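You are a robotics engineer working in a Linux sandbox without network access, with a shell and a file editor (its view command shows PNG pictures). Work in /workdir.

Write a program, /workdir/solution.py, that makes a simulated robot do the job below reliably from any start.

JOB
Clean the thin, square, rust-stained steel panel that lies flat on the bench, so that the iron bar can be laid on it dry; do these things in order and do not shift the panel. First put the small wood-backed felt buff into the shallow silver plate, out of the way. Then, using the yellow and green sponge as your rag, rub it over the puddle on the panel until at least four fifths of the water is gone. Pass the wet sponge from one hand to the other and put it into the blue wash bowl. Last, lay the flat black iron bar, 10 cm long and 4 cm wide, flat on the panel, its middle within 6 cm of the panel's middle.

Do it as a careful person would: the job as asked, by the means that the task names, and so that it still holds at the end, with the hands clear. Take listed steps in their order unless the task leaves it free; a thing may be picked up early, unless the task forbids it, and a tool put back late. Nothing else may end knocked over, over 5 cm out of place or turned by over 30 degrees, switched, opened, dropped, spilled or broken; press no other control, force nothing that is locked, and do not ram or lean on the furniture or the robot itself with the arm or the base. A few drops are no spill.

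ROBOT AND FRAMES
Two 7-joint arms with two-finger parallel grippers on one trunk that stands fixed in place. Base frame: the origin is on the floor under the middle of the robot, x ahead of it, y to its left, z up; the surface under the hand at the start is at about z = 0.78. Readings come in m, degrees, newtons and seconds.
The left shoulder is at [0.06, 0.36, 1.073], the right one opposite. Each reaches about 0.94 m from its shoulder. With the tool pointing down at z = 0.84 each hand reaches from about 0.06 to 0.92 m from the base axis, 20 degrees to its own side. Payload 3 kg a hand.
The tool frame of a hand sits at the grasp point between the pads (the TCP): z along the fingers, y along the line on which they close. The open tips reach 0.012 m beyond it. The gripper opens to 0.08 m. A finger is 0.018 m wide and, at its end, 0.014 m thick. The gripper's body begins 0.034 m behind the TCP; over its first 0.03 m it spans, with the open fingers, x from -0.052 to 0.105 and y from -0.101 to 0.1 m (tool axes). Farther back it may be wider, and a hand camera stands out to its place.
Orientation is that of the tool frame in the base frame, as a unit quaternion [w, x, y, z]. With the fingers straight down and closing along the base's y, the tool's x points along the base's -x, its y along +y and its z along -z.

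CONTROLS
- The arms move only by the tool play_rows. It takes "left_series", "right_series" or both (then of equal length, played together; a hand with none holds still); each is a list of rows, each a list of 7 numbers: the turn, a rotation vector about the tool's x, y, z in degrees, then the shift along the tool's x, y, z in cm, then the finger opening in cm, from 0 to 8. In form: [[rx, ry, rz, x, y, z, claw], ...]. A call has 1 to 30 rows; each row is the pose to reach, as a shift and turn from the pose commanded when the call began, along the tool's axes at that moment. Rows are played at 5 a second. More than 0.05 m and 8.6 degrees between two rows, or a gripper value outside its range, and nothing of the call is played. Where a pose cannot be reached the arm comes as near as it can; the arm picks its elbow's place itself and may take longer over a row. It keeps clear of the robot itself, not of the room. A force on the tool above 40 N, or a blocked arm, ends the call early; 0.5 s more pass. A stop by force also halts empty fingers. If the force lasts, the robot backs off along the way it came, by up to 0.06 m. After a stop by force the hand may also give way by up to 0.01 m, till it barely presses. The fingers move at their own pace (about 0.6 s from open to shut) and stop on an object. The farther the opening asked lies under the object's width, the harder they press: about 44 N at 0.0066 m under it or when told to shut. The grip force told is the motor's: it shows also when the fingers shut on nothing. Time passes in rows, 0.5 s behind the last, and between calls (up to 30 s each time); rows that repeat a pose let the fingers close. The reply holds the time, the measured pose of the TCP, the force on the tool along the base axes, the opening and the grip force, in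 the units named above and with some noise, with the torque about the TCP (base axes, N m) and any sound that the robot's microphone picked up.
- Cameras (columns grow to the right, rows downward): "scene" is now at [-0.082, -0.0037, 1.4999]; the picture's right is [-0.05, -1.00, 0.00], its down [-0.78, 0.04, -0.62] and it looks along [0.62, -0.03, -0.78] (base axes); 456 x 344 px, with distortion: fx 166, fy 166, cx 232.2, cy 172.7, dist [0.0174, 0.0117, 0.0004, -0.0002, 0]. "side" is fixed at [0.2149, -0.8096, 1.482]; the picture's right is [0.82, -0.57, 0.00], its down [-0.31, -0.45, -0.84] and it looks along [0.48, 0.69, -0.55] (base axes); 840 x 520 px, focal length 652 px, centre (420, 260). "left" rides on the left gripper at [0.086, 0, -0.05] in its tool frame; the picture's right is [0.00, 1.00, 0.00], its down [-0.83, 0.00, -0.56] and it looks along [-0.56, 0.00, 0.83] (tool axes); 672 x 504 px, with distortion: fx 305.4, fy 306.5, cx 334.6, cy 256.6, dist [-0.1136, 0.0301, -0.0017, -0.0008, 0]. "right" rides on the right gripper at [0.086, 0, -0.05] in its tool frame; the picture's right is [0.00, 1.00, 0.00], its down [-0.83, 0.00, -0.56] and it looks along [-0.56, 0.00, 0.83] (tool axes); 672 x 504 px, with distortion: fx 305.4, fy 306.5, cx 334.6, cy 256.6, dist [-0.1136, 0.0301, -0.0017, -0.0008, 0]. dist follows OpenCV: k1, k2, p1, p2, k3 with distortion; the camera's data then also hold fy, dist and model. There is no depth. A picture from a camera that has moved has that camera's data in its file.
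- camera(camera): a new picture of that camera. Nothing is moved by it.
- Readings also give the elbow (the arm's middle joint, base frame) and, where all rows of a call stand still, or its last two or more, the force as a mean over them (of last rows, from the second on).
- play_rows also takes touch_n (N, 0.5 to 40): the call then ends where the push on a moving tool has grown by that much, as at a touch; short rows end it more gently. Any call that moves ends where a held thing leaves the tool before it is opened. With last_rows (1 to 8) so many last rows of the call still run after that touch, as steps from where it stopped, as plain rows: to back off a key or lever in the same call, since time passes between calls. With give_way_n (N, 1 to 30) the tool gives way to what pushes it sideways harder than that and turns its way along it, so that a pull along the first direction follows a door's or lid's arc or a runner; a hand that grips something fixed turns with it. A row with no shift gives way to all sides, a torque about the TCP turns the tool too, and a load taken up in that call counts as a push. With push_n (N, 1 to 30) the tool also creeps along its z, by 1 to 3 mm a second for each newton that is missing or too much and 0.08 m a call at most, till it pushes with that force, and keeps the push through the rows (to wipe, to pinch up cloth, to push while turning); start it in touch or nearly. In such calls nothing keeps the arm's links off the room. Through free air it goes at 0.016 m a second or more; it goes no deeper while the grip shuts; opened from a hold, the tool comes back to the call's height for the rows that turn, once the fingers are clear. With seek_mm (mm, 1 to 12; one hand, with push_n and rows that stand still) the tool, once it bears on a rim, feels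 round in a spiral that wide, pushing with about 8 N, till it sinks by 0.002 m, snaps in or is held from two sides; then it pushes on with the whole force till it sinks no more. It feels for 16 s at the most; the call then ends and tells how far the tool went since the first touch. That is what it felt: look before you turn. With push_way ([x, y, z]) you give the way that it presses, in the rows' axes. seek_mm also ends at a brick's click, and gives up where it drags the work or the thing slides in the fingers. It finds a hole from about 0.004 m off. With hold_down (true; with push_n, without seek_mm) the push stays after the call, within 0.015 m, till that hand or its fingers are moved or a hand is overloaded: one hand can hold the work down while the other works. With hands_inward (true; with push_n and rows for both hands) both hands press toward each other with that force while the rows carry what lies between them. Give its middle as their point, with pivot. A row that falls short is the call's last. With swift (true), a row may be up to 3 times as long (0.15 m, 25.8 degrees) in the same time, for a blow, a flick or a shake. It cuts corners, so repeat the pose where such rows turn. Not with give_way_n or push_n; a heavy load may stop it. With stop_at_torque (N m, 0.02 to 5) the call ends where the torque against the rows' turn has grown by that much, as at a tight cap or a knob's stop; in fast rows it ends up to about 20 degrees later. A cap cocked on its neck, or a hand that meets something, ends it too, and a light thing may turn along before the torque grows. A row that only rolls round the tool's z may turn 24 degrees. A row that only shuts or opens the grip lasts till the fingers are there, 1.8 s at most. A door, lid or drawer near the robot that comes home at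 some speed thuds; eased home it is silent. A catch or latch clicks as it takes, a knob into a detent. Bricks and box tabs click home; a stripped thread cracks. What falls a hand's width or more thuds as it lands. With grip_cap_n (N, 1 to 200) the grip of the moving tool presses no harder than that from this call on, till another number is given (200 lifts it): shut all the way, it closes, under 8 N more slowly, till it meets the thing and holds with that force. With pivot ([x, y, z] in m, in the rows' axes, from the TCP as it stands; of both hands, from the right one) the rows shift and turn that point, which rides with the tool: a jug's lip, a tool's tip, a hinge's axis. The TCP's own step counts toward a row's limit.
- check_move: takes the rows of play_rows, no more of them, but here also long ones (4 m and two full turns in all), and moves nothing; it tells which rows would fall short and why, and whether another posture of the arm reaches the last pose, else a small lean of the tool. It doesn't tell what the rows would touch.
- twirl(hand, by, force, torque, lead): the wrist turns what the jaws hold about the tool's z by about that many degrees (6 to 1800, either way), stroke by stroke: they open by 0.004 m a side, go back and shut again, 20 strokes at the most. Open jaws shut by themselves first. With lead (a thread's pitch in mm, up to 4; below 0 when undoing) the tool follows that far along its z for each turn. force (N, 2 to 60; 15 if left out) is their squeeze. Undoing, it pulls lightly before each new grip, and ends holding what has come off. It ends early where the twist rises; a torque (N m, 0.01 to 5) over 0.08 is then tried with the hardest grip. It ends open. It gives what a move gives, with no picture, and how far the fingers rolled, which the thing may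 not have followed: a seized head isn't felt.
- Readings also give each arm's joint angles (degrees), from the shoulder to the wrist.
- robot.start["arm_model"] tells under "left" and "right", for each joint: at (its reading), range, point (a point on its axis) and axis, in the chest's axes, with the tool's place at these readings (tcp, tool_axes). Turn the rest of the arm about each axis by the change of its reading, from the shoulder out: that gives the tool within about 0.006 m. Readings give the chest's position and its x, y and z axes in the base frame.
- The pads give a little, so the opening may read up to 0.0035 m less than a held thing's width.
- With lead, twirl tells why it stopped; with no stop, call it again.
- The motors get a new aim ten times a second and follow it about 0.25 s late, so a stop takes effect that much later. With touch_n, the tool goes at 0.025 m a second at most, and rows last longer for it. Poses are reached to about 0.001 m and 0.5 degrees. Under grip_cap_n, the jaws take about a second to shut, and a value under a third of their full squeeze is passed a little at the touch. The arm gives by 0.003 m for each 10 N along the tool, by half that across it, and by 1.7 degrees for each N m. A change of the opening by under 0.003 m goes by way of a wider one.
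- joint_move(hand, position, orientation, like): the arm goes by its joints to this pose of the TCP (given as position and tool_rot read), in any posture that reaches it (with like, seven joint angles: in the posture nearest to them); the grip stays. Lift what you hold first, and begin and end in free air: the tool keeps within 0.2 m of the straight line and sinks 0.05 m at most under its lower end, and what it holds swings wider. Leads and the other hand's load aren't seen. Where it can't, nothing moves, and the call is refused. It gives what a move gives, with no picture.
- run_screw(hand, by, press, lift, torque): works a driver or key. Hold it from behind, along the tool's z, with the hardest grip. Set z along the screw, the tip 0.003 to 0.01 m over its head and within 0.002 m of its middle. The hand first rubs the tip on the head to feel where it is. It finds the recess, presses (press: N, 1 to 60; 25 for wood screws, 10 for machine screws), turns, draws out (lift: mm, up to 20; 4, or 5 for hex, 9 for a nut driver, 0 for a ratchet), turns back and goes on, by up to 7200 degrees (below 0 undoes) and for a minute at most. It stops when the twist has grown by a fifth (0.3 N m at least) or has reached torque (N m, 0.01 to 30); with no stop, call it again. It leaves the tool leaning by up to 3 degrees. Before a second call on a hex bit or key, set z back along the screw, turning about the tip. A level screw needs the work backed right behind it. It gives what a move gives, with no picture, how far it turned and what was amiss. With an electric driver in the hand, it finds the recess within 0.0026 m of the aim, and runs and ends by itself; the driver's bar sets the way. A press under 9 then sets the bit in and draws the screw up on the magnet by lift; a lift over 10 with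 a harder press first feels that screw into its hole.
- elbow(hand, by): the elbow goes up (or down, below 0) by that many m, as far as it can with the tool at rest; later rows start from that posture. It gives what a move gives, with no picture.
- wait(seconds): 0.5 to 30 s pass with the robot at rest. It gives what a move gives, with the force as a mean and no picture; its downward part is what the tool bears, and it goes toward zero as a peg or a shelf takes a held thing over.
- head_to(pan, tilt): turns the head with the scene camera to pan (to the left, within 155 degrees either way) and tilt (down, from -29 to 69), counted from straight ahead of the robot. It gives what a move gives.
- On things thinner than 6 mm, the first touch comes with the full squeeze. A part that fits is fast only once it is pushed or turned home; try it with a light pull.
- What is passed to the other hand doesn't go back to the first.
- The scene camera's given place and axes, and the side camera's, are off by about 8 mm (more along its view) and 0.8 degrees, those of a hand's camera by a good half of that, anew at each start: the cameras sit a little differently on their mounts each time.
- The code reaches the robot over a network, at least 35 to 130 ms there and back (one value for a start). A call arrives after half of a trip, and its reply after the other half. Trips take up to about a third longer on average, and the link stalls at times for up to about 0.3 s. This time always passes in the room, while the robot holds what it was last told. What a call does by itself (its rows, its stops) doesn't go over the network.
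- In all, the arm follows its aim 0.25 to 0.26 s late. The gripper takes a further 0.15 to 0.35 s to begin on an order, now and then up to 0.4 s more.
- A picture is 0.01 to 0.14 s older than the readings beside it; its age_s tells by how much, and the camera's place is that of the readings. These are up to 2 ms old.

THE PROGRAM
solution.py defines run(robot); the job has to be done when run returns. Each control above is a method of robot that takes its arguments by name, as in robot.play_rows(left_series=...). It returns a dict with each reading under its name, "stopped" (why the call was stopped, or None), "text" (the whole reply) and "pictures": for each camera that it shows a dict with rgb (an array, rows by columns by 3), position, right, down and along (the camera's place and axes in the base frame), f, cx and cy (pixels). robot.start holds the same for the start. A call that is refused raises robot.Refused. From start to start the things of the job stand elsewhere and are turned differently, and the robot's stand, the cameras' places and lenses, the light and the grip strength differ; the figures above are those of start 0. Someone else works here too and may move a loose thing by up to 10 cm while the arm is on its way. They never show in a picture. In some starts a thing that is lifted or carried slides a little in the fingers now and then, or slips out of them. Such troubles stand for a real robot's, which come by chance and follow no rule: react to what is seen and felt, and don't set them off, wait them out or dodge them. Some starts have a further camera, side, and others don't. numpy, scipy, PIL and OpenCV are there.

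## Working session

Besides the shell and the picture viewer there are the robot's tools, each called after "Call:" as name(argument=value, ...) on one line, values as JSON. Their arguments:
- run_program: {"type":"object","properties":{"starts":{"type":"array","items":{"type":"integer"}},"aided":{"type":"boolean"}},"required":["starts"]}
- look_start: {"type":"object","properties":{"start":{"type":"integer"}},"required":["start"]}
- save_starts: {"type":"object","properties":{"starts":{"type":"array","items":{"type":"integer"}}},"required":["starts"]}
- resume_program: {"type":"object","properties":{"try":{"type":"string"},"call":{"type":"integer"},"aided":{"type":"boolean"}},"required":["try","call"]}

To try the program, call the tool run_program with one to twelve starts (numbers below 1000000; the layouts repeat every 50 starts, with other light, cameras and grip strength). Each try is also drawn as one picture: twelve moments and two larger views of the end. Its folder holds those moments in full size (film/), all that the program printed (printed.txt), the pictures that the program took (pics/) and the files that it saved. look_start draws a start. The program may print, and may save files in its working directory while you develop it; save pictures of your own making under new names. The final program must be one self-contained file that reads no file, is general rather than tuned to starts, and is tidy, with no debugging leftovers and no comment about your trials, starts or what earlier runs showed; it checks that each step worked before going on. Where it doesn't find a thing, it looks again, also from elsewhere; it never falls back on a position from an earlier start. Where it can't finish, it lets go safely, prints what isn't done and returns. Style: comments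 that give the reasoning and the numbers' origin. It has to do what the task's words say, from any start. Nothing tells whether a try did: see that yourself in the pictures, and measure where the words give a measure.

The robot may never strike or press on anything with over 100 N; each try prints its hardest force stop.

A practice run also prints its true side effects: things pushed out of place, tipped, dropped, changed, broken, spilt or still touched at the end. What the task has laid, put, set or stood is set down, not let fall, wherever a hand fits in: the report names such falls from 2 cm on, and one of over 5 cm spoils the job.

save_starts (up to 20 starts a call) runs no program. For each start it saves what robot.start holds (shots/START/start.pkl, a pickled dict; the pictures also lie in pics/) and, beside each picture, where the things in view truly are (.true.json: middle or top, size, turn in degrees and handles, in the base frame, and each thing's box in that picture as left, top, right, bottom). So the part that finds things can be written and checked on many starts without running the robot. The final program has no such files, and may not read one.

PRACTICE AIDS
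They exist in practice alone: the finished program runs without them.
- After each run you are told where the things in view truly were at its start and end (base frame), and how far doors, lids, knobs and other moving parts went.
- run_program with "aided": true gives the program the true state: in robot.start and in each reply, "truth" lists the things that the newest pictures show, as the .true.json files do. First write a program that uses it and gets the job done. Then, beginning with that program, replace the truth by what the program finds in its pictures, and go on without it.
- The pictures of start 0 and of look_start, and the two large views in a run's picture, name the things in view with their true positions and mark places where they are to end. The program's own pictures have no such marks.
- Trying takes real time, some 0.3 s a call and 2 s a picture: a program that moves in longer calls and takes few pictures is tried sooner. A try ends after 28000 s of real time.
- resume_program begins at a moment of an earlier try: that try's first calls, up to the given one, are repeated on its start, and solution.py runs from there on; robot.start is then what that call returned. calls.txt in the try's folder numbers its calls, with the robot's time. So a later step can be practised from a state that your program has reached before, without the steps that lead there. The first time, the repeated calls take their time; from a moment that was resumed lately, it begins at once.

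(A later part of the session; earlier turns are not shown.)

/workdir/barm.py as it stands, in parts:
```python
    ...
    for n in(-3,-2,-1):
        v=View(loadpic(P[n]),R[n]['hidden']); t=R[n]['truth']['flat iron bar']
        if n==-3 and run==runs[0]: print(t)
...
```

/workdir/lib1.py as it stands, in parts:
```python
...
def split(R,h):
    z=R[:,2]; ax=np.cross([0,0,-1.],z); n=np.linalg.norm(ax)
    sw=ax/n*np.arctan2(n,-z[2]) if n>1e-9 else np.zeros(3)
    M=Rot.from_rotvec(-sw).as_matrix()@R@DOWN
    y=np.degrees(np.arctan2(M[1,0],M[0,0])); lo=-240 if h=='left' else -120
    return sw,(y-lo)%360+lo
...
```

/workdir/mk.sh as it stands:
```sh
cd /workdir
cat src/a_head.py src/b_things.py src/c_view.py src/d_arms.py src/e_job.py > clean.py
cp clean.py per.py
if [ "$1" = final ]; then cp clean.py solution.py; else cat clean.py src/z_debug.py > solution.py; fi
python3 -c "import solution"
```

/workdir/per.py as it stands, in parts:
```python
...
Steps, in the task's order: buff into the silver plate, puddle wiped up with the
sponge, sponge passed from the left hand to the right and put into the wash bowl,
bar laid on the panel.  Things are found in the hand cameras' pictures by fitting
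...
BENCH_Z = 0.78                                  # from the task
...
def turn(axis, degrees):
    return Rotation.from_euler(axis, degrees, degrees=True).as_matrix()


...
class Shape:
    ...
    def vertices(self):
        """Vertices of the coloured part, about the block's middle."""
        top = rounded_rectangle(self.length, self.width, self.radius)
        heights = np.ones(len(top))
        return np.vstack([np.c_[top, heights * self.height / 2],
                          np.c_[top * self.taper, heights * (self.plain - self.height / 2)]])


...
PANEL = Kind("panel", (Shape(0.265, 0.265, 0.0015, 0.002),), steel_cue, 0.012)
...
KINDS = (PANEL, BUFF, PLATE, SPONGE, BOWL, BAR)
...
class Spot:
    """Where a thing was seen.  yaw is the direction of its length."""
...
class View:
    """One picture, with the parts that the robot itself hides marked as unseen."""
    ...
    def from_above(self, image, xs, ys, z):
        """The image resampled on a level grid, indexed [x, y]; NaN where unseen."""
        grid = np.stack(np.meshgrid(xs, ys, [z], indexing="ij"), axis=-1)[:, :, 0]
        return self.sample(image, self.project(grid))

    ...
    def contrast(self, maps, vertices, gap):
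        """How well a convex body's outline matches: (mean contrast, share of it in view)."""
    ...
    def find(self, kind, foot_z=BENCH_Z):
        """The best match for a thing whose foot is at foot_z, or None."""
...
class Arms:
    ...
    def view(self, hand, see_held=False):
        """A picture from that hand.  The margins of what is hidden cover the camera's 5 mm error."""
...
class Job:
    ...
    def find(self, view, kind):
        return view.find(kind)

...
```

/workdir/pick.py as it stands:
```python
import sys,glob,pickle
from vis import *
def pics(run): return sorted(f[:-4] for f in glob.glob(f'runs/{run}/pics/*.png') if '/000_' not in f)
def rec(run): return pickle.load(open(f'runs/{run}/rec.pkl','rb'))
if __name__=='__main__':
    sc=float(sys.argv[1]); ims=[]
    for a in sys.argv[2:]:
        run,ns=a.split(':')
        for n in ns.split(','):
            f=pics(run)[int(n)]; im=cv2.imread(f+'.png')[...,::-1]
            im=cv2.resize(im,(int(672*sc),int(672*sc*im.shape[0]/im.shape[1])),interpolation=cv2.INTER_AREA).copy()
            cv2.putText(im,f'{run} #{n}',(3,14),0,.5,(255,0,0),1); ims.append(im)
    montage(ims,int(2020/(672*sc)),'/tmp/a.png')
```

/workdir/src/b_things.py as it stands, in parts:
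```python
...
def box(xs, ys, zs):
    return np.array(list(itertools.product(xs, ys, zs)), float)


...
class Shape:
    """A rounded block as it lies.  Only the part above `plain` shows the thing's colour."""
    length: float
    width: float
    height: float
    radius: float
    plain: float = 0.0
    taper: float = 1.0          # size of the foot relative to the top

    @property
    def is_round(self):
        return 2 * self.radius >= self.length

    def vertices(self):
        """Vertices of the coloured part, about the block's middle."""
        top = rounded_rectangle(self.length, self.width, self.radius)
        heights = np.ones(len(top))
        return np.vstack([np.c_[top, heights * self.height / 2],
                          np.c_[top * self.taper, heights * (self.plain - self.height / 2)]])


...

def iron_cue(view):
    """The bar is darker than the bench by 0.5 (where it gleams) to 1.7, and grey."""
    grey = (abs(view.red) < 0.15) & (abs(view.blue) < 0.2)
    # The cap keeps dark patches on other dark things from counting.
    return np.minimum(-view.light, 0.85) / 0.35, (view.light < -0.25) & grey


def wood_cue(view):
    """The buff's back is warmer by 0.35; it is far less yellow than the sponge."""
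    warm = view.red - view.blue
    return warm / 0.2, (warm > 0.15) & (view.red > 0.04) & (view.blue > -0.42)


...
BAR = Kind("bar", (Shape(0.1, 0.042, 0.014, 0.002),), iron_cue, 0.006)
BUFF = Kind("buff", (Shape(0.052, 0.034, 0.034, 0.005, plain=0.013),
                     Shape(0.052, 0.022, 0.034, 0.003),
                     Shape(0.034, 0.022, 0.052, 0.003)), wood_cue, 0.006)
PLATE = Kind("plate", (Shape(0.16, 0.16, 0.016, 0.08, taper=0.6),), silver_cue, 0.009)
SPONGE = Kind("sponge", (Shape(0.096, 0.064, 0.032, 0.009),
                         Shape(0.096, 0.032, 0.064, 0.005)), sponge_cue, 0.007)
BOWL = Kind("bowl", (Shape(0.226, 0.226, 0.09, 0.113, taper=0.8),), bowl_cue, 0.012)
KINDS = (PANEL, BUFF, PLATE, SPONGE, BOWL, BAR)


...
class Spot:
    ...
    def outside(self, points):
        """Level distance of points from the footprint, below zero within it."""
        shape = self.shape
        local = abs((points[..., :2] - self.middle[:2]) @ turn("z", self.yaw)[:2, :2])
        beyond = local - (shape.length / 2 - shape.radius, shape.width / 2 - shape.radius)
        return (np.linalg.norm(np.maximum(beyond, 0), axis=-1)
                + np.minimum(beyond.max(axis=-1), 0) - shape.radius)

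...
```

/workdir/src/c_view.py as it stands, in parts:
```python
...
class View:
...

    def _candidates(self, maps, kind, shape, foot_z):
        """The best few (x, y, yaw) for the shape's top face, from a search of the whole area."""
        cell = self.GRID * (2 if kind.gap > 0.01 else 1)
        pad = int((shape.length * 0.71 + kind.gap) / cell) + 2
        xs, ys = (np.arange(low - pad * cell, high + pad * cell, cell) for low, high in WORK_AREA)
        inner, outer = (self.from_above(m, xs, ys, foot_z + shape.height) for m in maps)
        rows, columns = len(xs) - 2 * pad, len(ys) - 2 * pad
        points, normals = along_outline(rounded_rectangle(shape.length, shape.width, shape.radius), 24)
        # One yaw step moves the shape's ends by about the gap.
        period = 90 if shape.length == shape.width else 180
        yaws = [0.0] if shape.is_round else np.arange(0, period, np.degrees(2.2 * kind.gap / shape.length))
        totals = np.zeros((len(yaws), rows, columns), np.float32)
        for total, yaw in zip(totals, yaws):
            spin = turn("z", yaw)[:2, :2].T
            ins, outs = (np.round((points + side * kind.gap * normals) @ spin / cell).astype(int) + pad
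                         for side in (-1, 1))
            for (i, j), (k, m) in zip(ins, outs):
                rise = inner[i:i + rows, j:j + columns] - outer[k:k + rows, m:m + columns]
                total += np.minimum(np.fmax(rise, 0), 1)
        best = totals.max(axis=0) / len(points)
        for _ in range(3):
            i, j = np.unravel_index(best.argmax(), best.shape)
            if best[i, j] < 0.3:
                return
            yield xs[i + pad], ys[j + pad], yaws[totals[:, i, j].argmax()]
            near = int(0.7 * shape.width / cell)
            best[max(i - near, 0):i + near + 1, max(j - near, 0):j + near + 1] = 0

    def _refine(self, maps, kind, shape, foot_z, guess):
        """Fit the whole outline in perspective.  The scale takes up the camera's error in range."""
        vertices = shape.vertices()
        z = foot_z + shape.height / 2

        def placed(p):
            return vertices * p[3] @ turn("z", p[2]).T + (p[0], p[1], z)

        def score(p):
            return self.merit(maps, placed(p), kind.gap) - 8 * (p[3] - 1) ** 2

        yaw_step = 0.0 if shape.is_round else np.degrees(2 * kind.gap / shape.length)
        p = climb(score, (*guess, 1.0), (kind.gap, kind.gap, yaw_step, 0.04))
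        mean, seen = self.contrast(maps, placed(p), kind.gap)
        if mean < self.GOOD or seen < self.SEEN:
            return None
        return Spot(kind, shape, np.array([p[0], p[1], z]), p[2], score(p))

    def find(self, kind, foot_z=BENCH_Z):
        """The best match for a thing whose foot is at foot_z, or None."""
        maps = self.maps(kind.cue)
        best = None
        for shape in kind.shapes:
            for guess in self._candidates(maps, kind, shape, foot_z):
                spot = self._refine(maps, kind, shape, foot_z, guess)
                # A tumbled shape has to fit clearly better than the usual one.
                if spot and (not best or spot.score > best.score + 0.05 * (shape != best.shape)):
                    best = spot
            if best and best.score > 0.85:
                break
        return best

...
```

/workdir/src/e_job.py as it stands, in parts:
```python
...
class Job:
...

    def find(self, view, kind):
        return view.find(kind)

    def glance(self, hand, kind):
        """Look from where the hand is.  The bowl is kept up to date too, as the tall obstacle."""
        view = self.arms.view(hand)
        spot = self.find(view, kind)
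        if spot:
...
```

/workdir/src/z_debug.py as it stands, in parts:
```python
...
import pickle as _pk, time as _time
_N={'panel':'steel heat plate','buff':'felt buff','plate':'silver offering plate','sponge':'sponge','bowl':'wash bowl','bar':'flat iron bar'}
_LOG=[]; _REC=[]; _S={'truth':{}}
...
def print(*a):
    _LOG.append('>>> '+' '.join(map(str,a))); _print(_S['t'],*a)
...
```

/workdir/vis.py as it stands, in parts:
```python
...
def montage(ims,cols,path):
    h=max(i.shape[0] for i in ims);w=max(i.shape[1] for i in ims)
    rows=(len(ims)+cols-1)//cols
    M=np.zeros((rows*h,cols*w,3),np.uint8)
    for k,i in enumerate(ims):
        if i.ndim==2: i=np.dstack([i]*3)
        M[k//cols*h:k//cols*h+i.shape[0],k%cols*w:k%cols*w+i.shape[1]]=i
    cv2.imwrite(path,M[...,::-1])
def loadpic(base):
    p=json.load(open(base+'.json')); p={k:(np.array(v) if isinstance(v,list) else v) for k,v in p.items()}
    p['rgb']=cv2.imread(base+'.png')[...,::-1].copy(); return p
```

View /tmp/a.png

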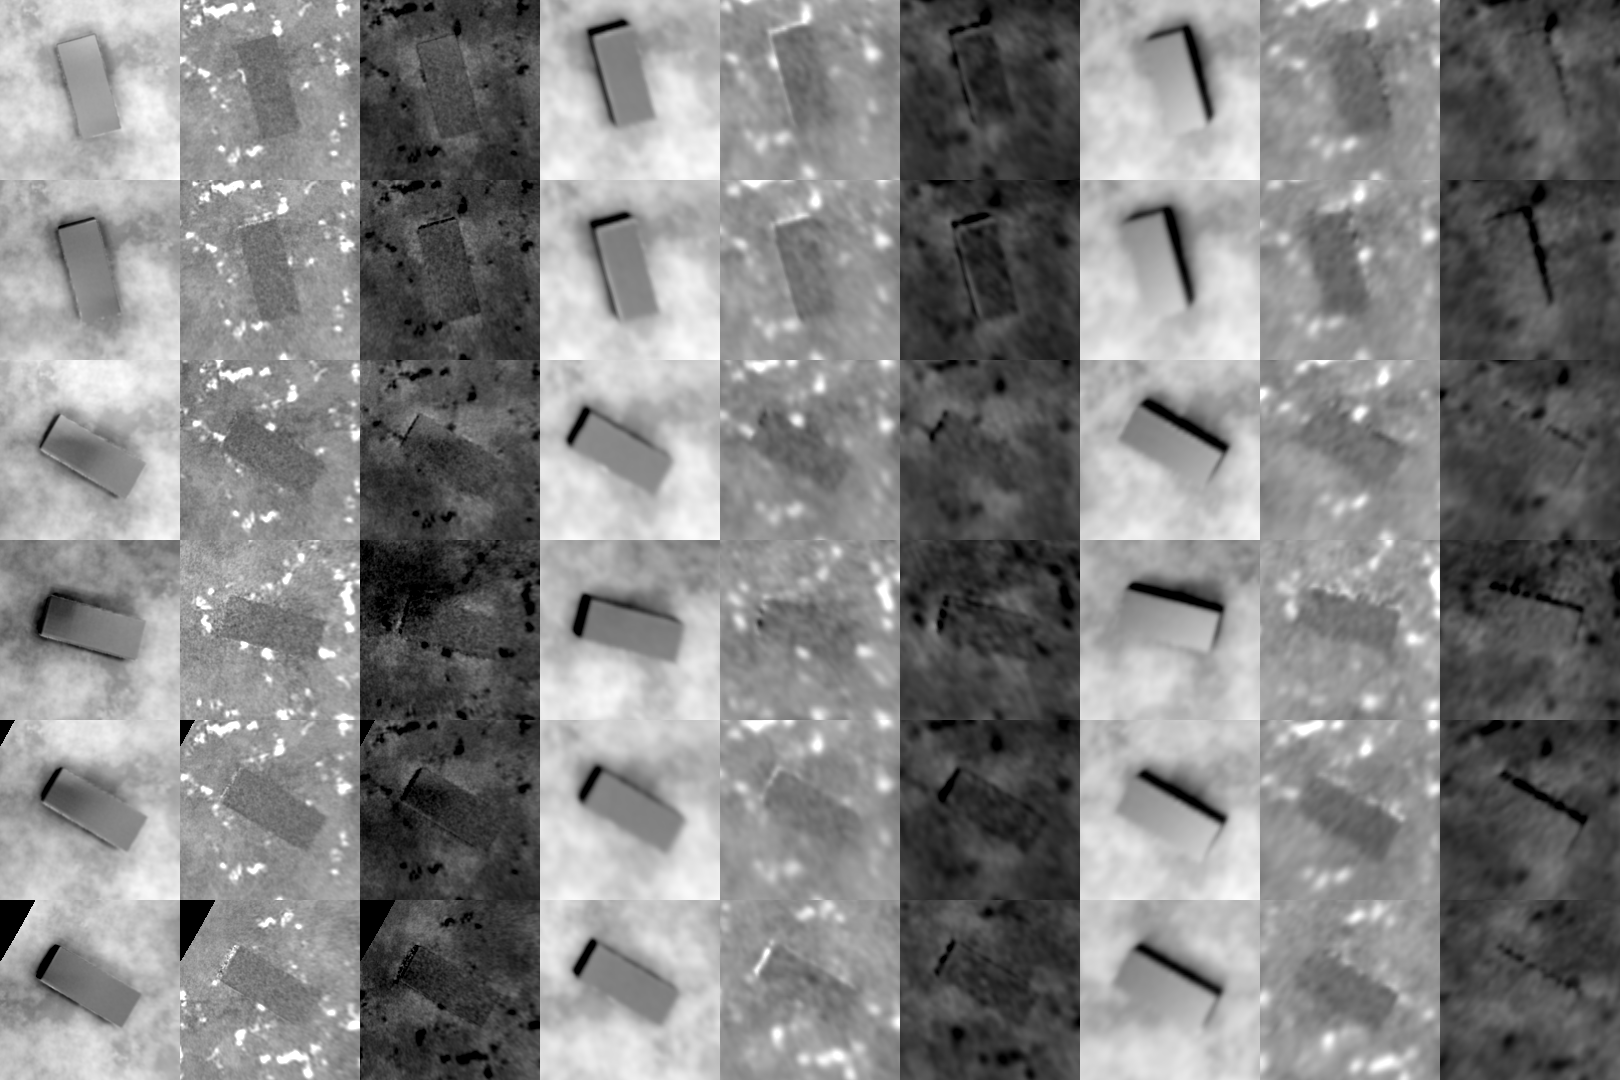

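```bash
cd /workdir && nproc && cat > ev2.py <<'EOF'
"""score find() on all pictures of aided runs:  ev2.py kind[,kind] [run glob]"""
import sys,glob,os
os.environ['OMP_NUM_THREADS']='1'; os.environ['OPENBLAS_NUM_THREADS']='1'
from pick import *
from per import *
from multiprocessing import Pool
cv2.setNumThreads(1)
N={'panel':'steel heat plate','buff':'felt buff','plate':'silver offering plate','sponge':'sponge','bowl':'wash bowl','bar':'flat iron bar'}
K={k.name:k for k in KINDS}
def tyaw(t):
    if 'corners' in t:
        C=np.array(t['corners']); e1=C[1]-C[0]; e2=C[2]-C[1]; L=e1 if np.linalg.norm(e1[:2])>np.linalg.norm(e2[:2]) else e2
        return np.degrees(np.arctan2(L[1],L[0]))
    return t.get('yaw',0)+(90 if t['name']=='flat iron bar' else 0)
def spot_of(k,t): return Spot(k,k.shapes[0],np.array(t['centre']),tyaw(t))
def one(a):
    run,n,kinds=a; r=rec(run)[n]; v=View(loadpic(pics(run)[n]),r['hidden']); out=[]
    j=Job.__new__(Job); j.known={k:spot_of(k,r['truth'][N[k.name]]) for k in KINDS if N[k.name] in r['truth']}
    for kn in kinds:
        k=K[kn]; t=r['truth'].get(N[kn]); 
        if not t: continue
        sp=j.find(v,k); ts=spot_of(k,t)
        vis=v.contrast((v.unseen,v.unseen),ts.shape.vertices()@turn('z',ts.yaw).T+ts.middle,k.gap)[1]
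        held=t['centre'][2]>0.83 and kn!='bowl'
        d=float(np.linalg.norm(ts.middle-v.eye))
        if sp is None: out.append((run,n,kn,'miss' if vis>0.85 and not held else 'none',0,d,0,0,0,0,ts.middle.round(2))); continue
        e=(sp.middle[:2]-ts.middle[:2])*1000; per=90 if k is PANEL else 180
        ey=0 if sp.shape.is_round else (sp.yaw-ts.yaw+per/2)%per-per/2
        st='FALSE' if np.linalg.norm(e)>45 else 'bad' if (np.linalg.norm(e)>6+30*d or abs(ey)>10 or sp.shape!=k.shapes[0]) else 'ok'
        out.append((run,n,kn,st,sp.score,d,e[0],e[1],ey,k.shapes.index(sp.shape),sp.middle.round(2)))
    return out
if __name__=='__main__':
    kinds=sys.argv[1].split(','); g=sys.argv[2] if len(sys.argv)>2 else '00[45]*'
    runs=[r.split('/')[-2] for r in sorted(glob.glob(f'runs/{g}/rec.pkl'))]
    jobs=[(run,n,kinds) for run in runs for n in range(len(rec(run))) if rec(run)[n]['truth']]
    with Pool() as p: res=[x for o in p.map(one,jobs,4) for x in o]
    pickle.dump(res,open('/tmp/ev2.pkl','wb'))
    for kn in kinds:
        R=[r for r in res if r[2]==kn]
        from collections import Counter
        print('==',kn,dict(Counter(r[3] for r in R)))
        for lo,hi in((0,.16),(.16,.3),(.3,.7),(.7,2)):
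            A=np.array([r[4:9] for r in R if r[3]=='ok' and lo<r[5]<=hi])
            if len(A): print(f'  d {lo}-{hi} n{len(A)} score min/5%/med {A[:,0].min():.2f} {np.percentile(A[:,0],5):.2f} {np.median(A[:,0]):.2f} err rms {np.sqrt((A[:,2:4]**2).sum(1).mean()):.1f} max {np.hypot(A[:,2],A[:,3]).max():.0f} yaw {A[:,4].std():.1f}')
        for st in('FALSE','bad','miss'):
            L=sorted([r for r in R if r[3]==st],key=lambda r:-r[4] if st!='miss' else r[5])
            for r in L[:int(os.environ.get('M',6))]: print(f'  {st} {r[0]}:{r[1]} sc {r[4]:.2f} d {r[5]:.2f} e {r[6]:.0f} {r[7]:.0f} yaw {r[8]:.0f} sh{r[9]} {r[10]}')
EOF
time python3 ev2.py bar,buff,sponge,plate,bowl,panel
```

```text
2
== bar {'ok': 104, 'FALSE': 16, 'none': 168, 'miss': 45, 'bad': 6}
  d 0-0.16 n7 score min/5%/med 0.70 0.70 0.75 err rms 3.5 max 5 yaw 0.6
  d 0.16-0.3 n17 score min/5%/med 0.58 0.74 0.93 err rms 5.5 max 14 yaw 0.6
  d 0.3-0.7 n74 score min/5%/med 0.65 0.78 0.99 err rms 8.1 max 18 yaw 1.0
  d 0.7-2 n6 score min/5%/med 0.99 0.99 1.00 err rms 14.4 max 17 yaw 0.7
  FALSE 005_start15:22 sc 0.68 d 0.21 e 68 595 yaw -79 sh0 [0.67 0.65 0.79]
  FALSE 005_start11:2 sc 0.68 d 0.36 e 332 -79 yaw -71 sh0 [ 0.74 -0.07  0.79]
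  FALSE 005_start13:9 sc 0.64 d 0.59 e 45 352 yaw 75 sh0 [0.53 0.06 0.79]
  FALSE 005_start9:24 sc 0.64 d 0.69 e 63 705 yaw -17 sh0 [0.73 0.66 0.79]
  FALSE 005_start4:20 sc 0.62 d 0.73 e 271 920 yaw -43 sh0 [0.67 0.66 0.79]
  FALSE 005_start5:23 sc 0.62 d 0.62 e 215 -694 yaw -50 sh0 [ 0.79 -0.7   0.79]
  bad 005_start16:8 sc 0.87 d 0.31 e 1 -18 yaw 2 sh0 [ 0.65 -0.27  0.79]
  bad 005_start2:24 sc 0.73 d 0.12 e 9 -8 yaw -0 sh0 [ 0.41 -0.29  0.79]
  bad 005_start17:21 sc 0.72 d 0.13 e -8 -7 yaw 1 sh0 [ 0.44 -0.4   0.79]
  bad 005_start7:20 sc 0.70 d 0.23 e -7 -11 yaw 0 sh0 [ 0.54 -0.15  0.79]
  bad 005_start17:11 sc 0.64 d 0.41 e 9 22 yaw -1 sh0 [ 0.45 -0.37  0.79]
  bad 005_start17:12 sc 0.62 d 0.41 e 9 22 yaw 0 sh0 [ 0.45 -0.37  0.79]
  miss 005_start16:26 sc 0.00 d 0.13 e 0 0 yaw 0 sh0 [ 0.65 -0.25  0.79]
  miss 005_start13:21 sc 0.00 d 0.13 e 0 0 yaw 0 sh0 [ 0.48 -0.29  0.79]
  miss 005_start4:23 sc 0.00 d 0.13 e 0 0 yaw 0 sh0 [ 0.4  -0.26  0.79]
  miss 005_start7:21 sc 0.00 d 0.14 e 0 0 yaw 0 sh0 [ 0.55 -0.14  0.79]
  miss 005_start17:22 sc 0.00 d 0.20 e 0 0 yaw 0 sh0 [ 0.61 -0.03  0.79]
  miss 005_start2:25 sc 0.00 d 0.20 e 0 0 yaw 0 sh0 [ 0.62 -0.05  0.79]
== buff {'ok': 168, 'none': 130, 'FALSE': 11, 'miss': 20, 'bad': 10}
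  d 0-0.16 n14 score min/5%/med 0.93 0.95 1.00 err rms 4.2 max 6 yaw 0.9
  d 0.16-0.3 n45 score min/5%/med 0.96 0.98 1.00 err rms 3.5 max 6 yaw 1.0
  d 0.3-0.7 n84 score min/5%/med 0.76 0.85 0.94 err rms 9.0 max 20 yaw 2.1
  d 0.7-2 n25 score min/5%/med 0.84 0.85 0.94 err rms 14.6 max 32 yaw 2.3
  FALSE 005_start4:24 sc 0.96 d 0.77 e 35 41 yaw 13 sh0 [0.86 0.27 0.8 ]
  FALSE 004_start0:21 sc 0.79 d 0.66 e -418 -353 yaw 86 sh0 [0.32 0.05 0.8 ]
  FALSE 005_start13:22 sc 0.73 d 0.63 e -360 -94 yaw -25 sh1 [0.3  0.11 0.8 ]
  FALSE 005_start15:23 sc 0.68 d 1.00 e -51 -748 yaw -69 sh0 [ 0.7  -0.28  0.8 ]
  FALSE 005_start15:19 sc 0.68 d 1.00 e -51 -748 yaw -70 sh0 [ 0.7  -0.28  0.8 ]
  FALSE 005_start13:19 sc 0.68 d 0.77 e 84 -521 yaw -23 sh0 [ 0.75 -0.32  0.8 ]
  bad 005_start4:14 sc 0.99 d 0.58 e 22 20 yaw -1 sh0 [0.85 0.25 0.8 ]
  bad 005_start4:25 sc 0.98 d 0.45 e 24 29 yaw -1 sh0 [0.85 0.26 0.8 ]
  bad 005_start4:26 sc 0.98 d 0.87 e 25 22 yaw -1 sh0 [0.85 0.25 0.8 ]
  bad 005_start4:21 sc 0.95 d 0.87 e 25 23 yaw 0 sh0 [0.85 0.25 0.8 ]
  bad 005_start15:22 sc 0.95 d 0.56 e 4 27 yaw -2 sh0 [0.75 0.5  0.8 ]
  bad 005_start4:10 sc 0.88 d 0.87 e 27 25 yaw 3 sh0 [0.85 0.25 0.8 ]
  miss 005_start13:12 sc 0.00 d 0.49 e 0 0 yaw 0 sh0 [0.66 0.2  0.8 ]
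  miss 005_start13:11 sc 0.00 d 0.49 e 0 0 yaw 0 sh0 [0.66 0.2  0.8 ]
  miss 005_start1:14 sc 0.00 d 0.50 e 0 0 yaw 0 sh0 [0.62 0.28 0.8 ]
  miss 005_start17:11 sc 0.00 d 0.54 e 0 0 yaw 0 sh0 [0.76 0.21 0.8 ]
  miss 005_start3:11 sc 0.00 d 0.54 e 0 0 yaw 0 sh0 [0.74 0.25 0.8 ]
  miss 005_start3:12 sc 0.00 d 0.55 e 0 0 yaw 0 sh0 [0.74 0.25 0.8 ]
== sponge {'ok': 77, 'none': 205, 'FALSE': 14, 'miss': 33, 'bad': 10}
  d 0-0.16 n13 score min/5%/med 0.90 0.95 1.00 err rms 3.9 max 5 yaw 1.2
  d 0.16-0.3 n30 score min/5%/med 0.71 0.74 0.87 err rms 8.3 max 14 yaw 0.8
  d 0.3-0.7 n27 score min/5%/med 0.49 0.96 0.98 err rms 5.7 max 10 yaw 0.9
  d 0.7-2 n7 score min/5%/med 0.96 0.96 0.97 err rms 7.5 max 15 yaw 0.6
  FALSE 005_start15:14 sc 0.65 d 0.20 e 8 101 yaw 0 sh0 [0.47 0.14 0.8 ]
  FALSE 005_start4:16 sc 0.64 d 0.20 e -0 104 yaw -2 sh0 [0.46 0.14 0.8 ]
  FALSE 005_start16:19 sc 0.64 d 0.20 e 6 106 yaw -4 sh0 [0.47 0.14 0.8 ]
  FALSE 005_start5:14 sc 0.64 d 0.20 e -3 100 yaw 0 sh0 [0.46 0.14 0.8 ]
  FALSE 005_start13:14 sc 0.63 d 0.20 e -5 99 yaw 0 sh0 [0.46 0.14 0.8 ]
  FALSE 005_start2:17 sc 0.62 d 0.20 e -0 92 yaw 0 sh0 [0.46 0.13 0.8 ]
  bad 005_start16:21 sc 0.85 d 0.26 e 15 3 yaw -1 sh0 [ 0.7 -0.5  0.8]
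  bad 005_start16:22 sc 0.85 d 0.26 e 15 4 yaw -0 sh0 [ 0.7 -0.5  0.8]
  bad 005_start4:19 sc 0.83 d 0.26 e 17 1 yaw 0 sh0 [ 0.64 -0.38  0.8 ]
  bad 005_start2:19 sc 0.82 d 0.26 e 19 -2 yaw -0 sh0 [ 0.64 -0.45  0.8 ]
  bad 005_start4:18 sc 0.81 d 0.26 e 18 -0 yaw 0 sh0 [ 0.64 -0.39  0.8 ]
  bad 005_start2:20 sc 0.81 d 0.26 e 18 -0 yaw -0 sh0 [ 0.64 -0.45  0.8 ]
  miss 005_start4:24 sc 0.00 d 0.36 e 0 0 yaw 0 sh0 [ 0.62 -0.39  0.81]
  miss 005_start9:20 sc 0.00 d 0.39 e 0 0 yaw 0 sh0 [ 0.7  -0.46  0.81]
  miss 005_start2:23 sc 0.00 d 0.40 e 0 0 yaw 0 sh0 [ 0.62 -0.45  0.81]
  miss 005_start5:19 sc 0.00 d 0.53 e 0 0 yaw 0 sh0 [ 0.55 -0.45  0.81]
  miss 005_start5:23 sc 0.00 d 0.53 e 0 0 yaw 0 sh0 [ 0.55 -0.45  0.81]
  miss 005_start7:19 sc 0.00 d 0.54 e 0 0 yaw 0 sh0 [ 0.6  -0.33  0.81]
== plate {'ok': 172, 'none': 157, 'miss': 8, 'bad': 2}
  d 0.16-0.3 n39 score min/5%/med 0.73 0.85 0.99 err rms 5.2 max 10 yaw 0.0
  d 0.3-0.7 n84 score min/5%/med 0.58 0.63 0.96 err rms 10.4 max 22 yaw 0.0
  d 0.7-2 n49 score min/5%/med 0.72 0.74 0.93 err rms 15.2 max 27 yaw 0.0
  bad 005_start17:22 sc 0.75 d 0.44 e -12 -15 yaw 0 sh0 [0.75 0.2  0.79]
  bad 005_start7:10 sc 0.63 d 0.33 e -21 13 yaw 0 sh0 [0.63 0.34 0.79]
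  miss 005_start7:14 sc 0.00 d 0.55 e 0 0 yaw 0 sh0 [0.65 0.32 0.79]
  miss 005_start2:17 sc 0.00 d 0.59 e 0 0 yaw 0 sh0 [0.69 0.35 0.79]
  miss 005_start5:14 sc 0.00 d 0.61 e 0 0 yaw 0 sh0 [0.53 0.43 0.79]
  miss 005_start11:14 sc 0.00 d 0.61 e 0 0 yaw 0 sh0 [0.55 0.43 0.79]
  miss 004_start0:14 sc 0.00 d 0.65 e 0 0 yaw 0 sh0 [0.74 0.4  0.79]
  miss 005_start15:14 sc 0.00 d 0.71 e 0 0 yaw 0 sh0 [0.75 0.48 0.79]
== bowl {'none': 207, 'ok': 126, 'bad': 6}
  d 0.16-0.3 n37 score min/5%/med 0.81 0.82 1.00 err rms 5.5 max 12 yaw 0.0
  d 0.3-0.7 n81 score min/5%/med 0.74 0.75 0.91 err rms 10.0 max 22 yaw 0.0
  d 0.7-2 n8 score min/5%/med 0.79 0.79 0.81 err rms 6.2 max 9 yaw 0.0
  bad 005_start7:16 sc 0.99 d 0.25 e -15 1 yaw 0 sh0 [ 0.6  -0.33  0.82]
  bad 005_start7:17 sc 0.99 d 0.25 e -15 1 yaw 0 sh0 [ 0.6  -0.33  0.82]
  bad 005_start1:13 sc 0.90 d 0.57 e 7 -24 yaw 0 sh0 [ 0.65 -0.44  0.82]
  bad 005_start15:13 sc 0.88 d 0.48 e 21 -23 yaw 0 sh0 [ 0.71 -0.3   0.82]
  bad 005_start13:13 sc 0.87 d 0.50 e 16 -19 yaw 0 sh0 [ 0.71 -0.33  0.82]
  bad 005_start11:13 sc 0.70 d 0.51 e 24 -25 yaw 0 sh0 [ 0.66 -0.38  0.82]
== panel {'ok': 166, 'none': 159, 'FALSE': 9, 'bad': 5}
  d 0.16-0.3 n15 score min/5%/med 0.72 0.75 0.80 err rms 6.3 max 11 yaw 0.6
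  d 0.3-0.7 n151 score min/5%/med 0.62 0.79 0.98 err rms 8.9 max 19 yaw 0.5
  FALSE 005_start17:21 sc 0.79 d 0.51 e 107 636 yaw -21 sh0 [0.72 0.6  0.78]
  FALSE 005_start9:9 sc 0.60 d 0.49 e 126 686 yaw 1 sh0 [0.8  0.64 0.78]
  FALSE 005_start1:17 sc 0.58 d 0.50 e 364 -315 yaw 25 sh0 [ 0.98 -0.31  0.78]
  FALSE 005_start5:16 sc 0.58 d 0.54 e 419 -350 yaw 40 sh0 [ 0.99 -0.35  0.78]
  FALSE 005_start1:16 sc 0.58 d 0.50 e 364 -315 yaw 25 sh0 [ 0.98 -0.31  0.78]
  FALSE 005_start5:17 sc 0.58 d 0.54 e 417 -350 yaw 40 sh0 [ 0.99 -0.35  0.78]
  bad 005_start7:12 sc 0.97 d 0.36 e -16 4 yaw 0 sh0 [0.6  0.05 0.78]
  bad 005_start7:11 sc 0.96 d 0.36 e -16 4 yaw 0 sh0 [0.6  0.05 0.78]
  bad 005_start7:23 sc 0.85 d 0.23 e -10 -8 yaw 0 sh0 [0.61 0.04 0.78]
  bad 005_start7:14 sc 0.78 d 0.38 e 8 16 yaw 0 sh0 [0.63 0.07 0.78]
  bad 005_start13:20 sc 0.55 d 0.40 e 8 17 yaw 1 sh0 [ 0.63 -0.03  0.78]
real	3m57.795s
user	7m25.769s
sys	0m3.819s
```

```bash
cd /workdir && python3 - <<'EOF'
import re
s=open('src/b_things.py').read()
old=s[s.index('def iron_cue'):s.index('def wood_cue')]
new='''def iron_cue(view):
    """The bar is grey.  It is darker than the panel by 0.35 and less red by 0.04; than the bench, by far."""
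    grey = (abs(view.red) < 0.15) & (abs(view.blue) < 0.2)
    return -(view.light + 4 * np.clip(view.red, -0.03, 0.04)) / 0.3, (view.light < -0.25) & grey


'''
open('src/b_things.py','w').write(s.replace(old,new))
EOF
sh mk.sh && M=14 python3 ev2.py bar
```

```text
== bar {'ok': 122, 'none': 81, 'FALSE': 123, 'miss': 9, 'bad': 4}
  d 0-0.16 n10 score min/5%/med 0.86 0.91 1.00 err rms 4.0 max 7 yaw 0.7
  d 0.16-0.3 n23 score min/5%/med 0.62 0.64 1.00 err rms 5.5 max 13 yaw 1.7
  d 0.3-0.7 n83 score min/5%/med 0.84 0.92 1.00 err rms 8.4 max 22 yaw 1.3
  d 0.7-2 n6 score min/5%/med 0.99 0.99 1.00 err rms 14.5 max 15 yaw 0.9
  FALSE 005_start17:22 sc 0.88 d 0.20 e 139 525 yaw -62 sh0 [0.75 0.49 0.79]
  FALSE 005_start4:26 sc 0.85 d 0.63 e 288 -390 yaw 76 sh0 [ 0.92 -0.43  0.79]
  FALSE 005_start5:23 sc 0.85 d 0.62 e 367 -478 yaw -81 sh0 [ 0.94 -0.48  0.79]
  FALSE 005_start1:11 sc 0.83 d 0.49 e 491 -155 yaw -73 sh0 [ 0.93 -0.61  0.79]
  FALSE 005_start2:26 sc 0.83 d 0.62 e 302 -388 yaw -75 sh0 [ 0.92 -0.44  0.79]
  FALSE 005_start3:12 sc 0.83 d 0.32 e 579 -555 yaw -54 sh0 [ 0.94 -0.65  0.79]
  FALSE 005_start5:11 sc 0.82 d 0.40 e 562 -305 yaw 73 sh0 [ 0.91 -0.64  0.79]
  FALSE 005_start17:12 sc 0.81 d 0.41 e 482 -255 yaw -53 sh0 [ 0.93 -0.65  0.79]
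  FALSE 005_start4:13 sc 0.81 d 0.34 e 554 -417 yaw -48 sh0 [ 0.96 -0.67  0.79]
  FALSE 005_start2:15 sc 0.81 d 0.35 e 576 -407 yaw 26 sh0 [ 0.97 -0.69  0.79]
  FALSE 005_start17:24 sc 0.80 d 0.65 e 270 -334 yaw 41 sh0 [ 0.88 -0.36  0.79]
  FALSE 005_start17:18 sc 0.80 d 0.85 e 434 25 yaw 46 sh0 [ 0.88 -0.37  0.79]
  FALSE 005_start17:11 sc 0.80 d 0.41 e 484 -254 yaw -56 sh0 [ 0.93 -0.65  0.79]
  FALSE 005_start15:24 sc 0.80 d 0.61 e 258 -297 yaw 24 sh0 [ 0.86 -0.24  0.79]
  bad 005_start7:21 sc 0.98 d 0.14 e -6 -10 yaw -0 sh0 [ 0.54 -0.15  0.79]
  bad 005_start2:24 sc 0.91 d 0.12 e 11 -5 yaw 1 sh0 [ 0.41 -0.29  0.79]
  bad 005_start16:8 sc 0.90 d 0.31 e -2 -22 yaw 0 sh0 [ 0.65 -0.27  0.79]
  bad 005_start17:21 sc 0.89 d 0.13 e -7 -7 yaw 1 sh0 [ 0.44 -0.4   0.79]
  miss 005_start2:25 sc 0.00 d 0.20 e 0 0 yaw 0 sh0 [ 0.62 -0.05  0.79]
  miss 005_start4:25 sc 0.00 d 0.21 e 0 0 yaw 0 sh0 [ 0.63 -0.04  0.79]
  miss 005_start9:22 sc 0.00 d 0.21 e 0 0 yaw 0 sh0 [ 0.67 -0.05  0.79]
  miss 005_start15:22 sc 0.00 d 0.21 e 0 0 yaw 0 sh0 [0.6  0.06 0.79]
  miss 005_start11:22 sc 0.00 d 0.21 e 0 0 yaw 0 sh0 [ 0.62 -0.    0.79]
  miss 005_start1:22 sc 0.00 d 0.23 e 0 0 yaw 0 sh0 [0.62 0.   0.79]
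  miss 005_start7:23 sc 0.00 d 0.23 e 0 0 yaw 0 sh0 [0.61 0.07 0.79]
  miss 005_start9:13 sc 0.00 d 0.42 e 0 0 yaw 0 sh0 [ 0.56 -0.24  0.79]
  miss 005_start15:13 sc 0.00 d 0.44 e 0 0 yaw 0 sh0 [ 0.4  -0.28  0.79]
```

```bash
cd /workdir && python3 - <<'EOF'
s=open('src/b_things.py').read()
old=s[s.index('def iron_cue'):s.index('def wood_cue')]
new='''def iron_cue(view):
    """The bar is darker than the bench by 0.5 (where it gleams) to 1.7, and grey."""
    grey = (abs(view.red) < 0.15) & (abs(view.blue) < 0.2)
    # The cap keeps dark patches on other dark things from counting.
    return np.minimum(-view.light, 0.85) / 0.35, (view.light < -0.25) & grey


def dim_iron_cue(view):
    """The bar on dark ground: it is darker than the panel by 0.35, and less red by 0.04."""
    return -(view.light + 4 * np.clip(view.red, -0.03, 0.04)) / 0.3, iron_cue(view)[1]


'''
s=s.replace(old,new)
s=s.replace('''    taper: float = 1.0          # size of the foot relative to the top
''','''    taper: float = 1.0          # size of the foot relative to the top
    foot: float = BENCH_Z
''')
s=s.replace('''KINDS = (PANEL, BUFF, PLATE, SPONGE, BOWL, BAR)
''','''KINDS = (PANEL, BUFF, PLATE, BOWL, SPONGE, BAR)

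# Other looks that a thing has in certain places, and is only sought with there:
# (the look, the thing whose footprint is the place, a margin round that footprint).
GUISES = {
    BAR: ((replace(BAR, cue=dim_iron_cue), BAR, 0.02),                      # in the hand's shadow
          (replace(BAR, cue=dim_iron_cue, gap=0.014), PANEL, 0.02)),        # beyond its own shadow's fringe
    # Afloat it is half under water, which stands 0.03 deep.
    SPONGE: ((replace(SPONGE, shapes=(replace(SPONGE.shapes[0], plain=0.016, foot=BENCH_Z + 0.016),)),
              BOWL, -0.03),)}
''')
open('src/b_things.py','w').write(s)

s=open('src/c_view.py').read()
s=s.replace("def _candidates(self, maps, kind, shape, foot_z):","def _candidates(self, maps, kind, shape, zone, margin):")
s=s.replace("foot_z + shape.height) for m","shape.foot + shape.height) for m")
s=s.replace('''        cell = self.GRID * (2 if kind.gap > 0.01 else 1)
''','''        cell = self.GRID * (2 if shape.width > 0.2 else 1)
''')
s=s.replace('''        yaws = [0.0] if shape.is_round else np.arange(0, period, np.degrees(2.2 * kind.gap / shape.length))
''','''        step = min(np.degrees(2.2 * kind.gap / shape.length), 15)
        yaws = [0.0] if shape.is_round else np.arange(0, period, step)
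''')
s=s.replace('''        best = totals.max(axis=0) / len(points)
''','''        best = totals.max(axis=0) / len(points)
        if zone:
            best[zone.outside(box(xs[pad:-pad], ys[pad:-pad], [0])).reshape(best.shape) > margin] = 0
''')
s=s.replace("def _refine(self, maps, kind, shape, foot_z, guess):","def _refine(self, maps, kind, shape, guess):")
s=s.replace("z = foot_z + shape.height / 2","z = shape.foot + shape.height / 2")
s=s.replace('''    def find(self, kind, foot_z=BENCH_Z):
        """The best match for a thing whose foot is at foot_z, or None."""''','''    def find(self, kind, zone=None, margin=0.0):
        """The best match for a thing, or None.  A zone (a Spot) limits the search to its footprint."""''')
s=s.replace("self._candidates(maps, kind, shape, foot_z)","self._candidates(maps, kind, shape, zone, margin)")
s=s.replace("self._refine(maps, kind, shape, foot_z, guess)","self._refine(maps, kind, shape, guess)")
open('src/c_view.py','w').write(s)

s=open('src/e_job.py').read()
s=s.replace('''    def find(self, view, kind):
        return view.find(kind)
''','''    def find(self, view, kind):
        """The best match in any of the thing's guises, or None."""
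        spots = [view.find(kind)] + [view.find(guise, self.known[host], margin)
                                     for guise, host, margin in GUISES.get(kind, ()) if host in self.known]
        best = max(filter(None, spots), key=lambda spot: spot.score, default=None)
        return best and replace(best, kind=kind)
''')
open('src/e_job.py','w').write(s)
s=open('ev2.py').read()
s=s.replace("k.shapes.index(sp.shape)","(k.shapes.index(sp.shape) if sp.shape in k.shapes else 9)").replace("sp.shape!=k.shapes[0]","sp.shape in k.shapes[1:]")
open('ev2.py','w').write(s)
EOF
sh mk.sh && M=14 python3 ev2.py bar,sponge
```

```text
== bar {'ok': 143, 'FALSE': 129, 'none': 55, 'bad': 7, 'miss': 5}
  d 0-0.16 n10 score min/5%/med 0.86 0.91 1.00 err rms 4.0 max 7 yaw 0.7
  d 0.16-0.3 n27 score min/5%/med 0.75 0.76 0.98 err rms 5.7 max 13 yaw 1.8
  d 0.3-0.7 n100 score min/5%/med 0.66 0.84 1.00 err rms 9.0 max 22 yaw 1.5
  d 0.7-2 n6 score min/5%/med 1.00 1.00 1.00 err rms 13.9 max 16 yaw 0.7
  FALSE 005_start11:9 sc 0.83 d 0.41 e 221 109 yaw 19 sh0 [0.62 0.11 0.79]
  FALSE 005_start5:7 sc 0.82 d 0.79 e 230 446 yaw 71 sh0 [0.57 0.11 0.79]
  FALSE 005_start5:0 sc 0.81 d 0.79 e 230 447 yaw 70 sh0 [0.57 0.11 0.79]
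  FALSE 005_start5:24 sc 0.81 d 0.62 e 2 114 yaw -30 sh0 [0.57 0.11 0.79]
  FALSE 005_start17:11 sc 0.81 d 0.41 e 148 253 yaw -61 sh0 [ 0.59 -0.14  0.79]
  FALSE 005_start17:12 sc 0.81 d 0.41 e 149 252 yaw -59 sh0 [ 0.59 -0.14  0.79]
  FALSE 005_start1:7 sc 0.81 d 0.90 e 172 575 yaw -75 sh0 [0.62 0.12 0.79]
  FALSE 005_start13:0 sc 0.80 d 0.78 e 136 355 yaw 74 sh0 [0.62 0.06 0.79]
  FALSE 005_start13:18 sc 0.80 d 0.78 e 136 355 yaw 74 sh0 [0.62 0.06 0.79]
  FALSE 005_start5:18 sc 0.79 d 0.79 e 230 447 yaw 70 sh0 [0.57 0.11 0.79]
  FALSE 005_start1:0 sc 0.79 d 0.90 e 172 575 yaw -75 sh0 [0.62 0.12 0.79]
  FALSE 005_start2:0 sc 0.79 d 0.75 e 220 349 yaw 25 sh0 [0.62 0.07 0.79]
  FALSE 005_start4:9 sc 0.78 d 0.73 e 214 326 yaw -48 sh0 [0.62 0.07 0.79]
  FALSE 005_start1:18 sc 0.78 d 0.90 e 170 575 yaw -75 sh0 [0.61 0.12 0.79]
  bad 005_start7:21 sc 0.98 d 0.14 e -6 -10 yaw -0 sh0 [ 0.54 -0.15  0.79]
  bad 005_start2:24 sc 0.91 d 0.12 e 11 -5 yaw 1 sh0 [ 0.41 -0.29  0.79]
  bad 005_start16:8 sc 0.90 d 0.31 e -2 -22 yaw 0 sh0 [ 0.65 -0.27  0.79]
  bad 005_start17:21 sc 0.89 d 0.13 e -7 -7 yaw 1 sh0 [ 0.44 -0.4   0.79]
  bad 004_start0:24 sc 0.80 d 0.64 e -21 -2 yaw 28 sh0 [0.6  0.   0.79]
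  bad 005_start7:23 sc 0.71 d 0.23 e -16 -12 yaw 4 sh0 [0.59 0.06 0.79]
  bad 005_start15:22 sc 0.71 d 0.21 e -13 -3 yaw 11 sh0 [0.59 0.05 0.79]
  miss 005_start1:22 sc 0.00 d 0.23 e 0 0 yaw 0 sh0 [0.62 0.   0.79]
  miss 005_start7:13 sc 0.00 d 0.34 e 0 0 yaw 0 sh0 [ 0.55 -0.14  0.79]
  miss 005_start4:15 sc 0.00 d 0.42 e 0 0 yaw 0 sh0 [ 0.4  -0.26  0.79]
  miss 005_start15:13 sc 0.00 d 0.44 e 0 0 yaw 0 sh0 [ 0.4  -0.28  0.79]
  miss 005_start2:16 sc 0.00 d 0.45 e 0 0 yaw 0 sh0 [ 0.4  -0.28  0.79]
== sponge {'ok': 93, 'none': 205, 'FALSE': 14, 'miss': 27}
  d 0-0.16 n13 score min/5%/med 0.90 0.95 1.00 err rms 3.9 max 5 yaw 1.2
  d 0.16-0.3 n40 score min/5%/med 0.67 0.86 0.96 err rms 5.6 max 13 yaw 0.8
  d 0.3-0.7 n33 score min/5%/med 0.61 0.69 0.98 err rms 7.0 max 14 yaw 0.8
  d 0.7-2 n7 score min/5%/med 0.96 0.96 0.97 err rms 7.5 max 15 yaw 0.6
  FALSE 005_start15:14 sc 0.65 d 0.20 e 8 101 yaw 0 sh0 [0.47 0.14 0.8 ]
  FALSE 005_start4:16 sc 0.64 d 0.20 e -0 104 yaw -2 sh0 [0.46 0.14 0.8 ]
  FALSE 005_start16:19 sc 0.64 d 0.20 e 6 106 yaw -4 sh0 [0.47 0.14 0.8 ]
  FALSE 005_start5:14 sc 0.64 d 0.20 e -3 100 yaw 0 sh0 [0.46 0.14 0.8 ]
  FALSE 005_start13:14 sc 0.63 d 0.20 e -5 99 yaw 0 sh0 [0.46 0.14 0.8 ]
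  FALSE 005_start2:17 sc 0.62 d 0.20 e -0 92 yaw 0 sh0 [0.46 0.13 0.8 ]
  FALSE 005_start9:14 sc 0.62 d 0.21 e 1 108 yaw 0 sh0 [0.46 0.15 0.8 ]
  FALSE 005_start11:14 sc 0.61 d 0.20 e 0 116 yaw -4 sh0 [0.46 0.16 0.8 ]
  FALSE 004_start0:14 sc 0.61 d 0.20 e 3 113 yaw -2 sh0 [0.46 0.15 0.8 ]
  FALSE 005_start17:14 sc 0.60 d 0.20 e 4 116 yaw -1 sh0 [0.46 0.16 0.8 ]
  FALSE 005_start9:13 sc 0.60 d 0.10 e -97 -136 yaw -10 sh0 [ 0.36 -0.09  0.8 ]
  FALSE 005_start3:14 sc 0.60 d 0.20 e 10 117 yaw -1 sh0 [0.47 0.16 0.8 ]
  FALSE 005_start1:14 sc 0.59 d 0.20 e 1 113 yaw 0 sh0 [0.46 0.15 0.8 ]
  FALSE 005_start7:14 sc 0.59 d 0.21 e 7 121 yaw -3 sh0 [0.47 0.16 0.8 ]
  miss 005_start4:24 sc 0.00 d 0.36 e 0 0 yaw 0 sh0 [ 0.62 -0.39  0.81]
  miss 005_start9:20 sc 0.00 d 0.39 e 0 0 yaw 0 sh0 [ 0.7  -0.46  0.81]
  miss 005_start2:23 sc 0.00 d 0.40 e 0 0 yaw 0 sh0 [ 0.62 -0.45  0.81]
  miss 005_start7:19 sc 0.00 d 0.54 e 0 0 yaw 0 sh0 [ 0.6  -0.33  0.81]
  miss 005_start17:23 sc 0.00 d 0.57 e 0 0 yaw 0 sh0 [ 0.65 -0.35  0.81]
  miss 005_start17:19 sc 0.00 d 0.57 e 0 0 yaw 0 sh0 [ 0.65 -0.35  0.81]
  miss 005_start1:19 sc 0.00 d 0.57 e 0 0 yaw 0 sh0 [ 0.64 -0.41  0.81]
  miss 005_start1:23 sc 0.00 d 0.57 e 0 0 yaw 0 sh0 [ 0.64 -0.41  0.81]
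  miss 005_start2:22 sc 0.00 d 0.57 e 0 0 yaw 0 sh0 [ 0.62 -0.45  0.81]
  miss 005_start2:26 sc 0.00 d 0.57 e 0 0 yaw 0 sh0 [ 0.62 -0.45  0.81]
  miss 005_start15:19 sc 0.00 d 0.59 e 0 0 yaw 0 sh0 [ 0.69 -0.28  0.81]
  miss 005_start15:23 sc 0.00 d 0.59 e 0 0 yaw 0 sh0 [ 0.69 -0.28  0.81]
  miss 005_start3:19 sc 0.00 d 0.59 e 0 0 yaw 0 sh0 [ 0.65 -0.49  0.81]
  miss 005_start3:23 sc 0.00 d 0.59 e 0 0 yaw 0 sh0 [ 0.65 -0.49  0.81]
```

```bash
cd /workdir && cat > barm.py <<'EOF'
from pick import *
from per import *
import glob
np.set_printoptions(precision=3,suppress=True,linewidth=200)
runs=[r.split('/')[-1] for r in sorted(glob.glob('runs/005*'))]
ims=[]
for run in runs:
    R=rec(run);P=pics(run); line=run
    for n in(-3,-2,-1):
        v=View(loadpic(P[n]),R[n]['hidden']); t=R[n]['truth']['flat iron bar']
        c=np.array(t['centre']); yaw=t['yaw']+90
        sp=Spot(BAR,BAR.shapes[0],c,yaw)
        span=np.arange(-.16,.16,.0015); xs,ys=c[0]+span,c[1]+span
        g=np.stack(np.meshgrid(xs,ys,indexing='ij'),-1); o=sp.outside(g)
        mg=cv2.GaussianBlur(v.red+v.blue,(0,0),1.5)
        m=v.from_above(mg,xs,ys,c[2]+.007)
        i=o<-.008; u=(o>.008)&(o<.025)
        line+=f" | {np.nanmedian(m[i]):.3f} {np.nanstd(m[i]):.3f}  {np.nanmedian(m[u]):.3f} {np.nanstd(m[u]):.3f}"
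        ims+= [np.clip(np.nan_to_num((m+.05)/.2*255),0,255).astype(np.uint8)]
    print(line)
montage(ims,9,'/tmp/a.png')
EOF
python3 barm.py
```

```text
005_start1 | 0.022 0.011  0.057 0.018 | -0.020 0.025  0.044 0.015 | 0.035 0.012  0.062 0.021
005_start11 | 0.008 0.012  0.054 0.018 | -0.018 0.010  0.046 0.013 | 0.018 0.021  0.055 0.019
005_start13 | 0.002 0.019  0.061 0.017 | -0.001 0.013  0.056 0.016 | 0.022 0.010  0.064 0.016
005_start15 | 0.011 0.021  0.060 0.030 | -0.004 0.012  0.052 0.014 | 0.037 0.011  0.063 0.026
005_start16 | -0.015 0.017  0.049 0.019 | -0.018 0.008  0.043 0.014 | 0.017 0.010  0.052 0.013
005_start17 | -0.003 0.014  0.056 0.020 | -0.001 0.013  0.058 0.013 | 0.031 0.012  0.068 0.016
005_start2 | 0.024 0.011  0.067 0.019 | -0.007 0.014  0.052 0.016 | 0.023 0.009  0.057 0.016
005_start3 | -0.006 0.019  0.057 0.021 | -0.008 0.011  0.049 0.016 | 0.025 0.010  0.057 0.017
005_start4 | -0.016 0.016  0.051 0.019 | -0.009 0.015  0.049 0.015 | 0.022 0.013  0.057 0.024
005_start5 | -0.032 0.012  0.034 0.019 | -0.025 0.009  0.034 0.011 | 0.018 0.010  0.051 0.018
005_start7 | 0.032 0.012  0.066 0.021 | 0.007 0.025  0.045 0.021 | 0.036 0.015  0.053 0.029
005_start9 | 0.024 0.011  0.065 0.019 | 0.000 0.008  0.049 0.013 | 0.028 0.012  0.056 0.018
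```

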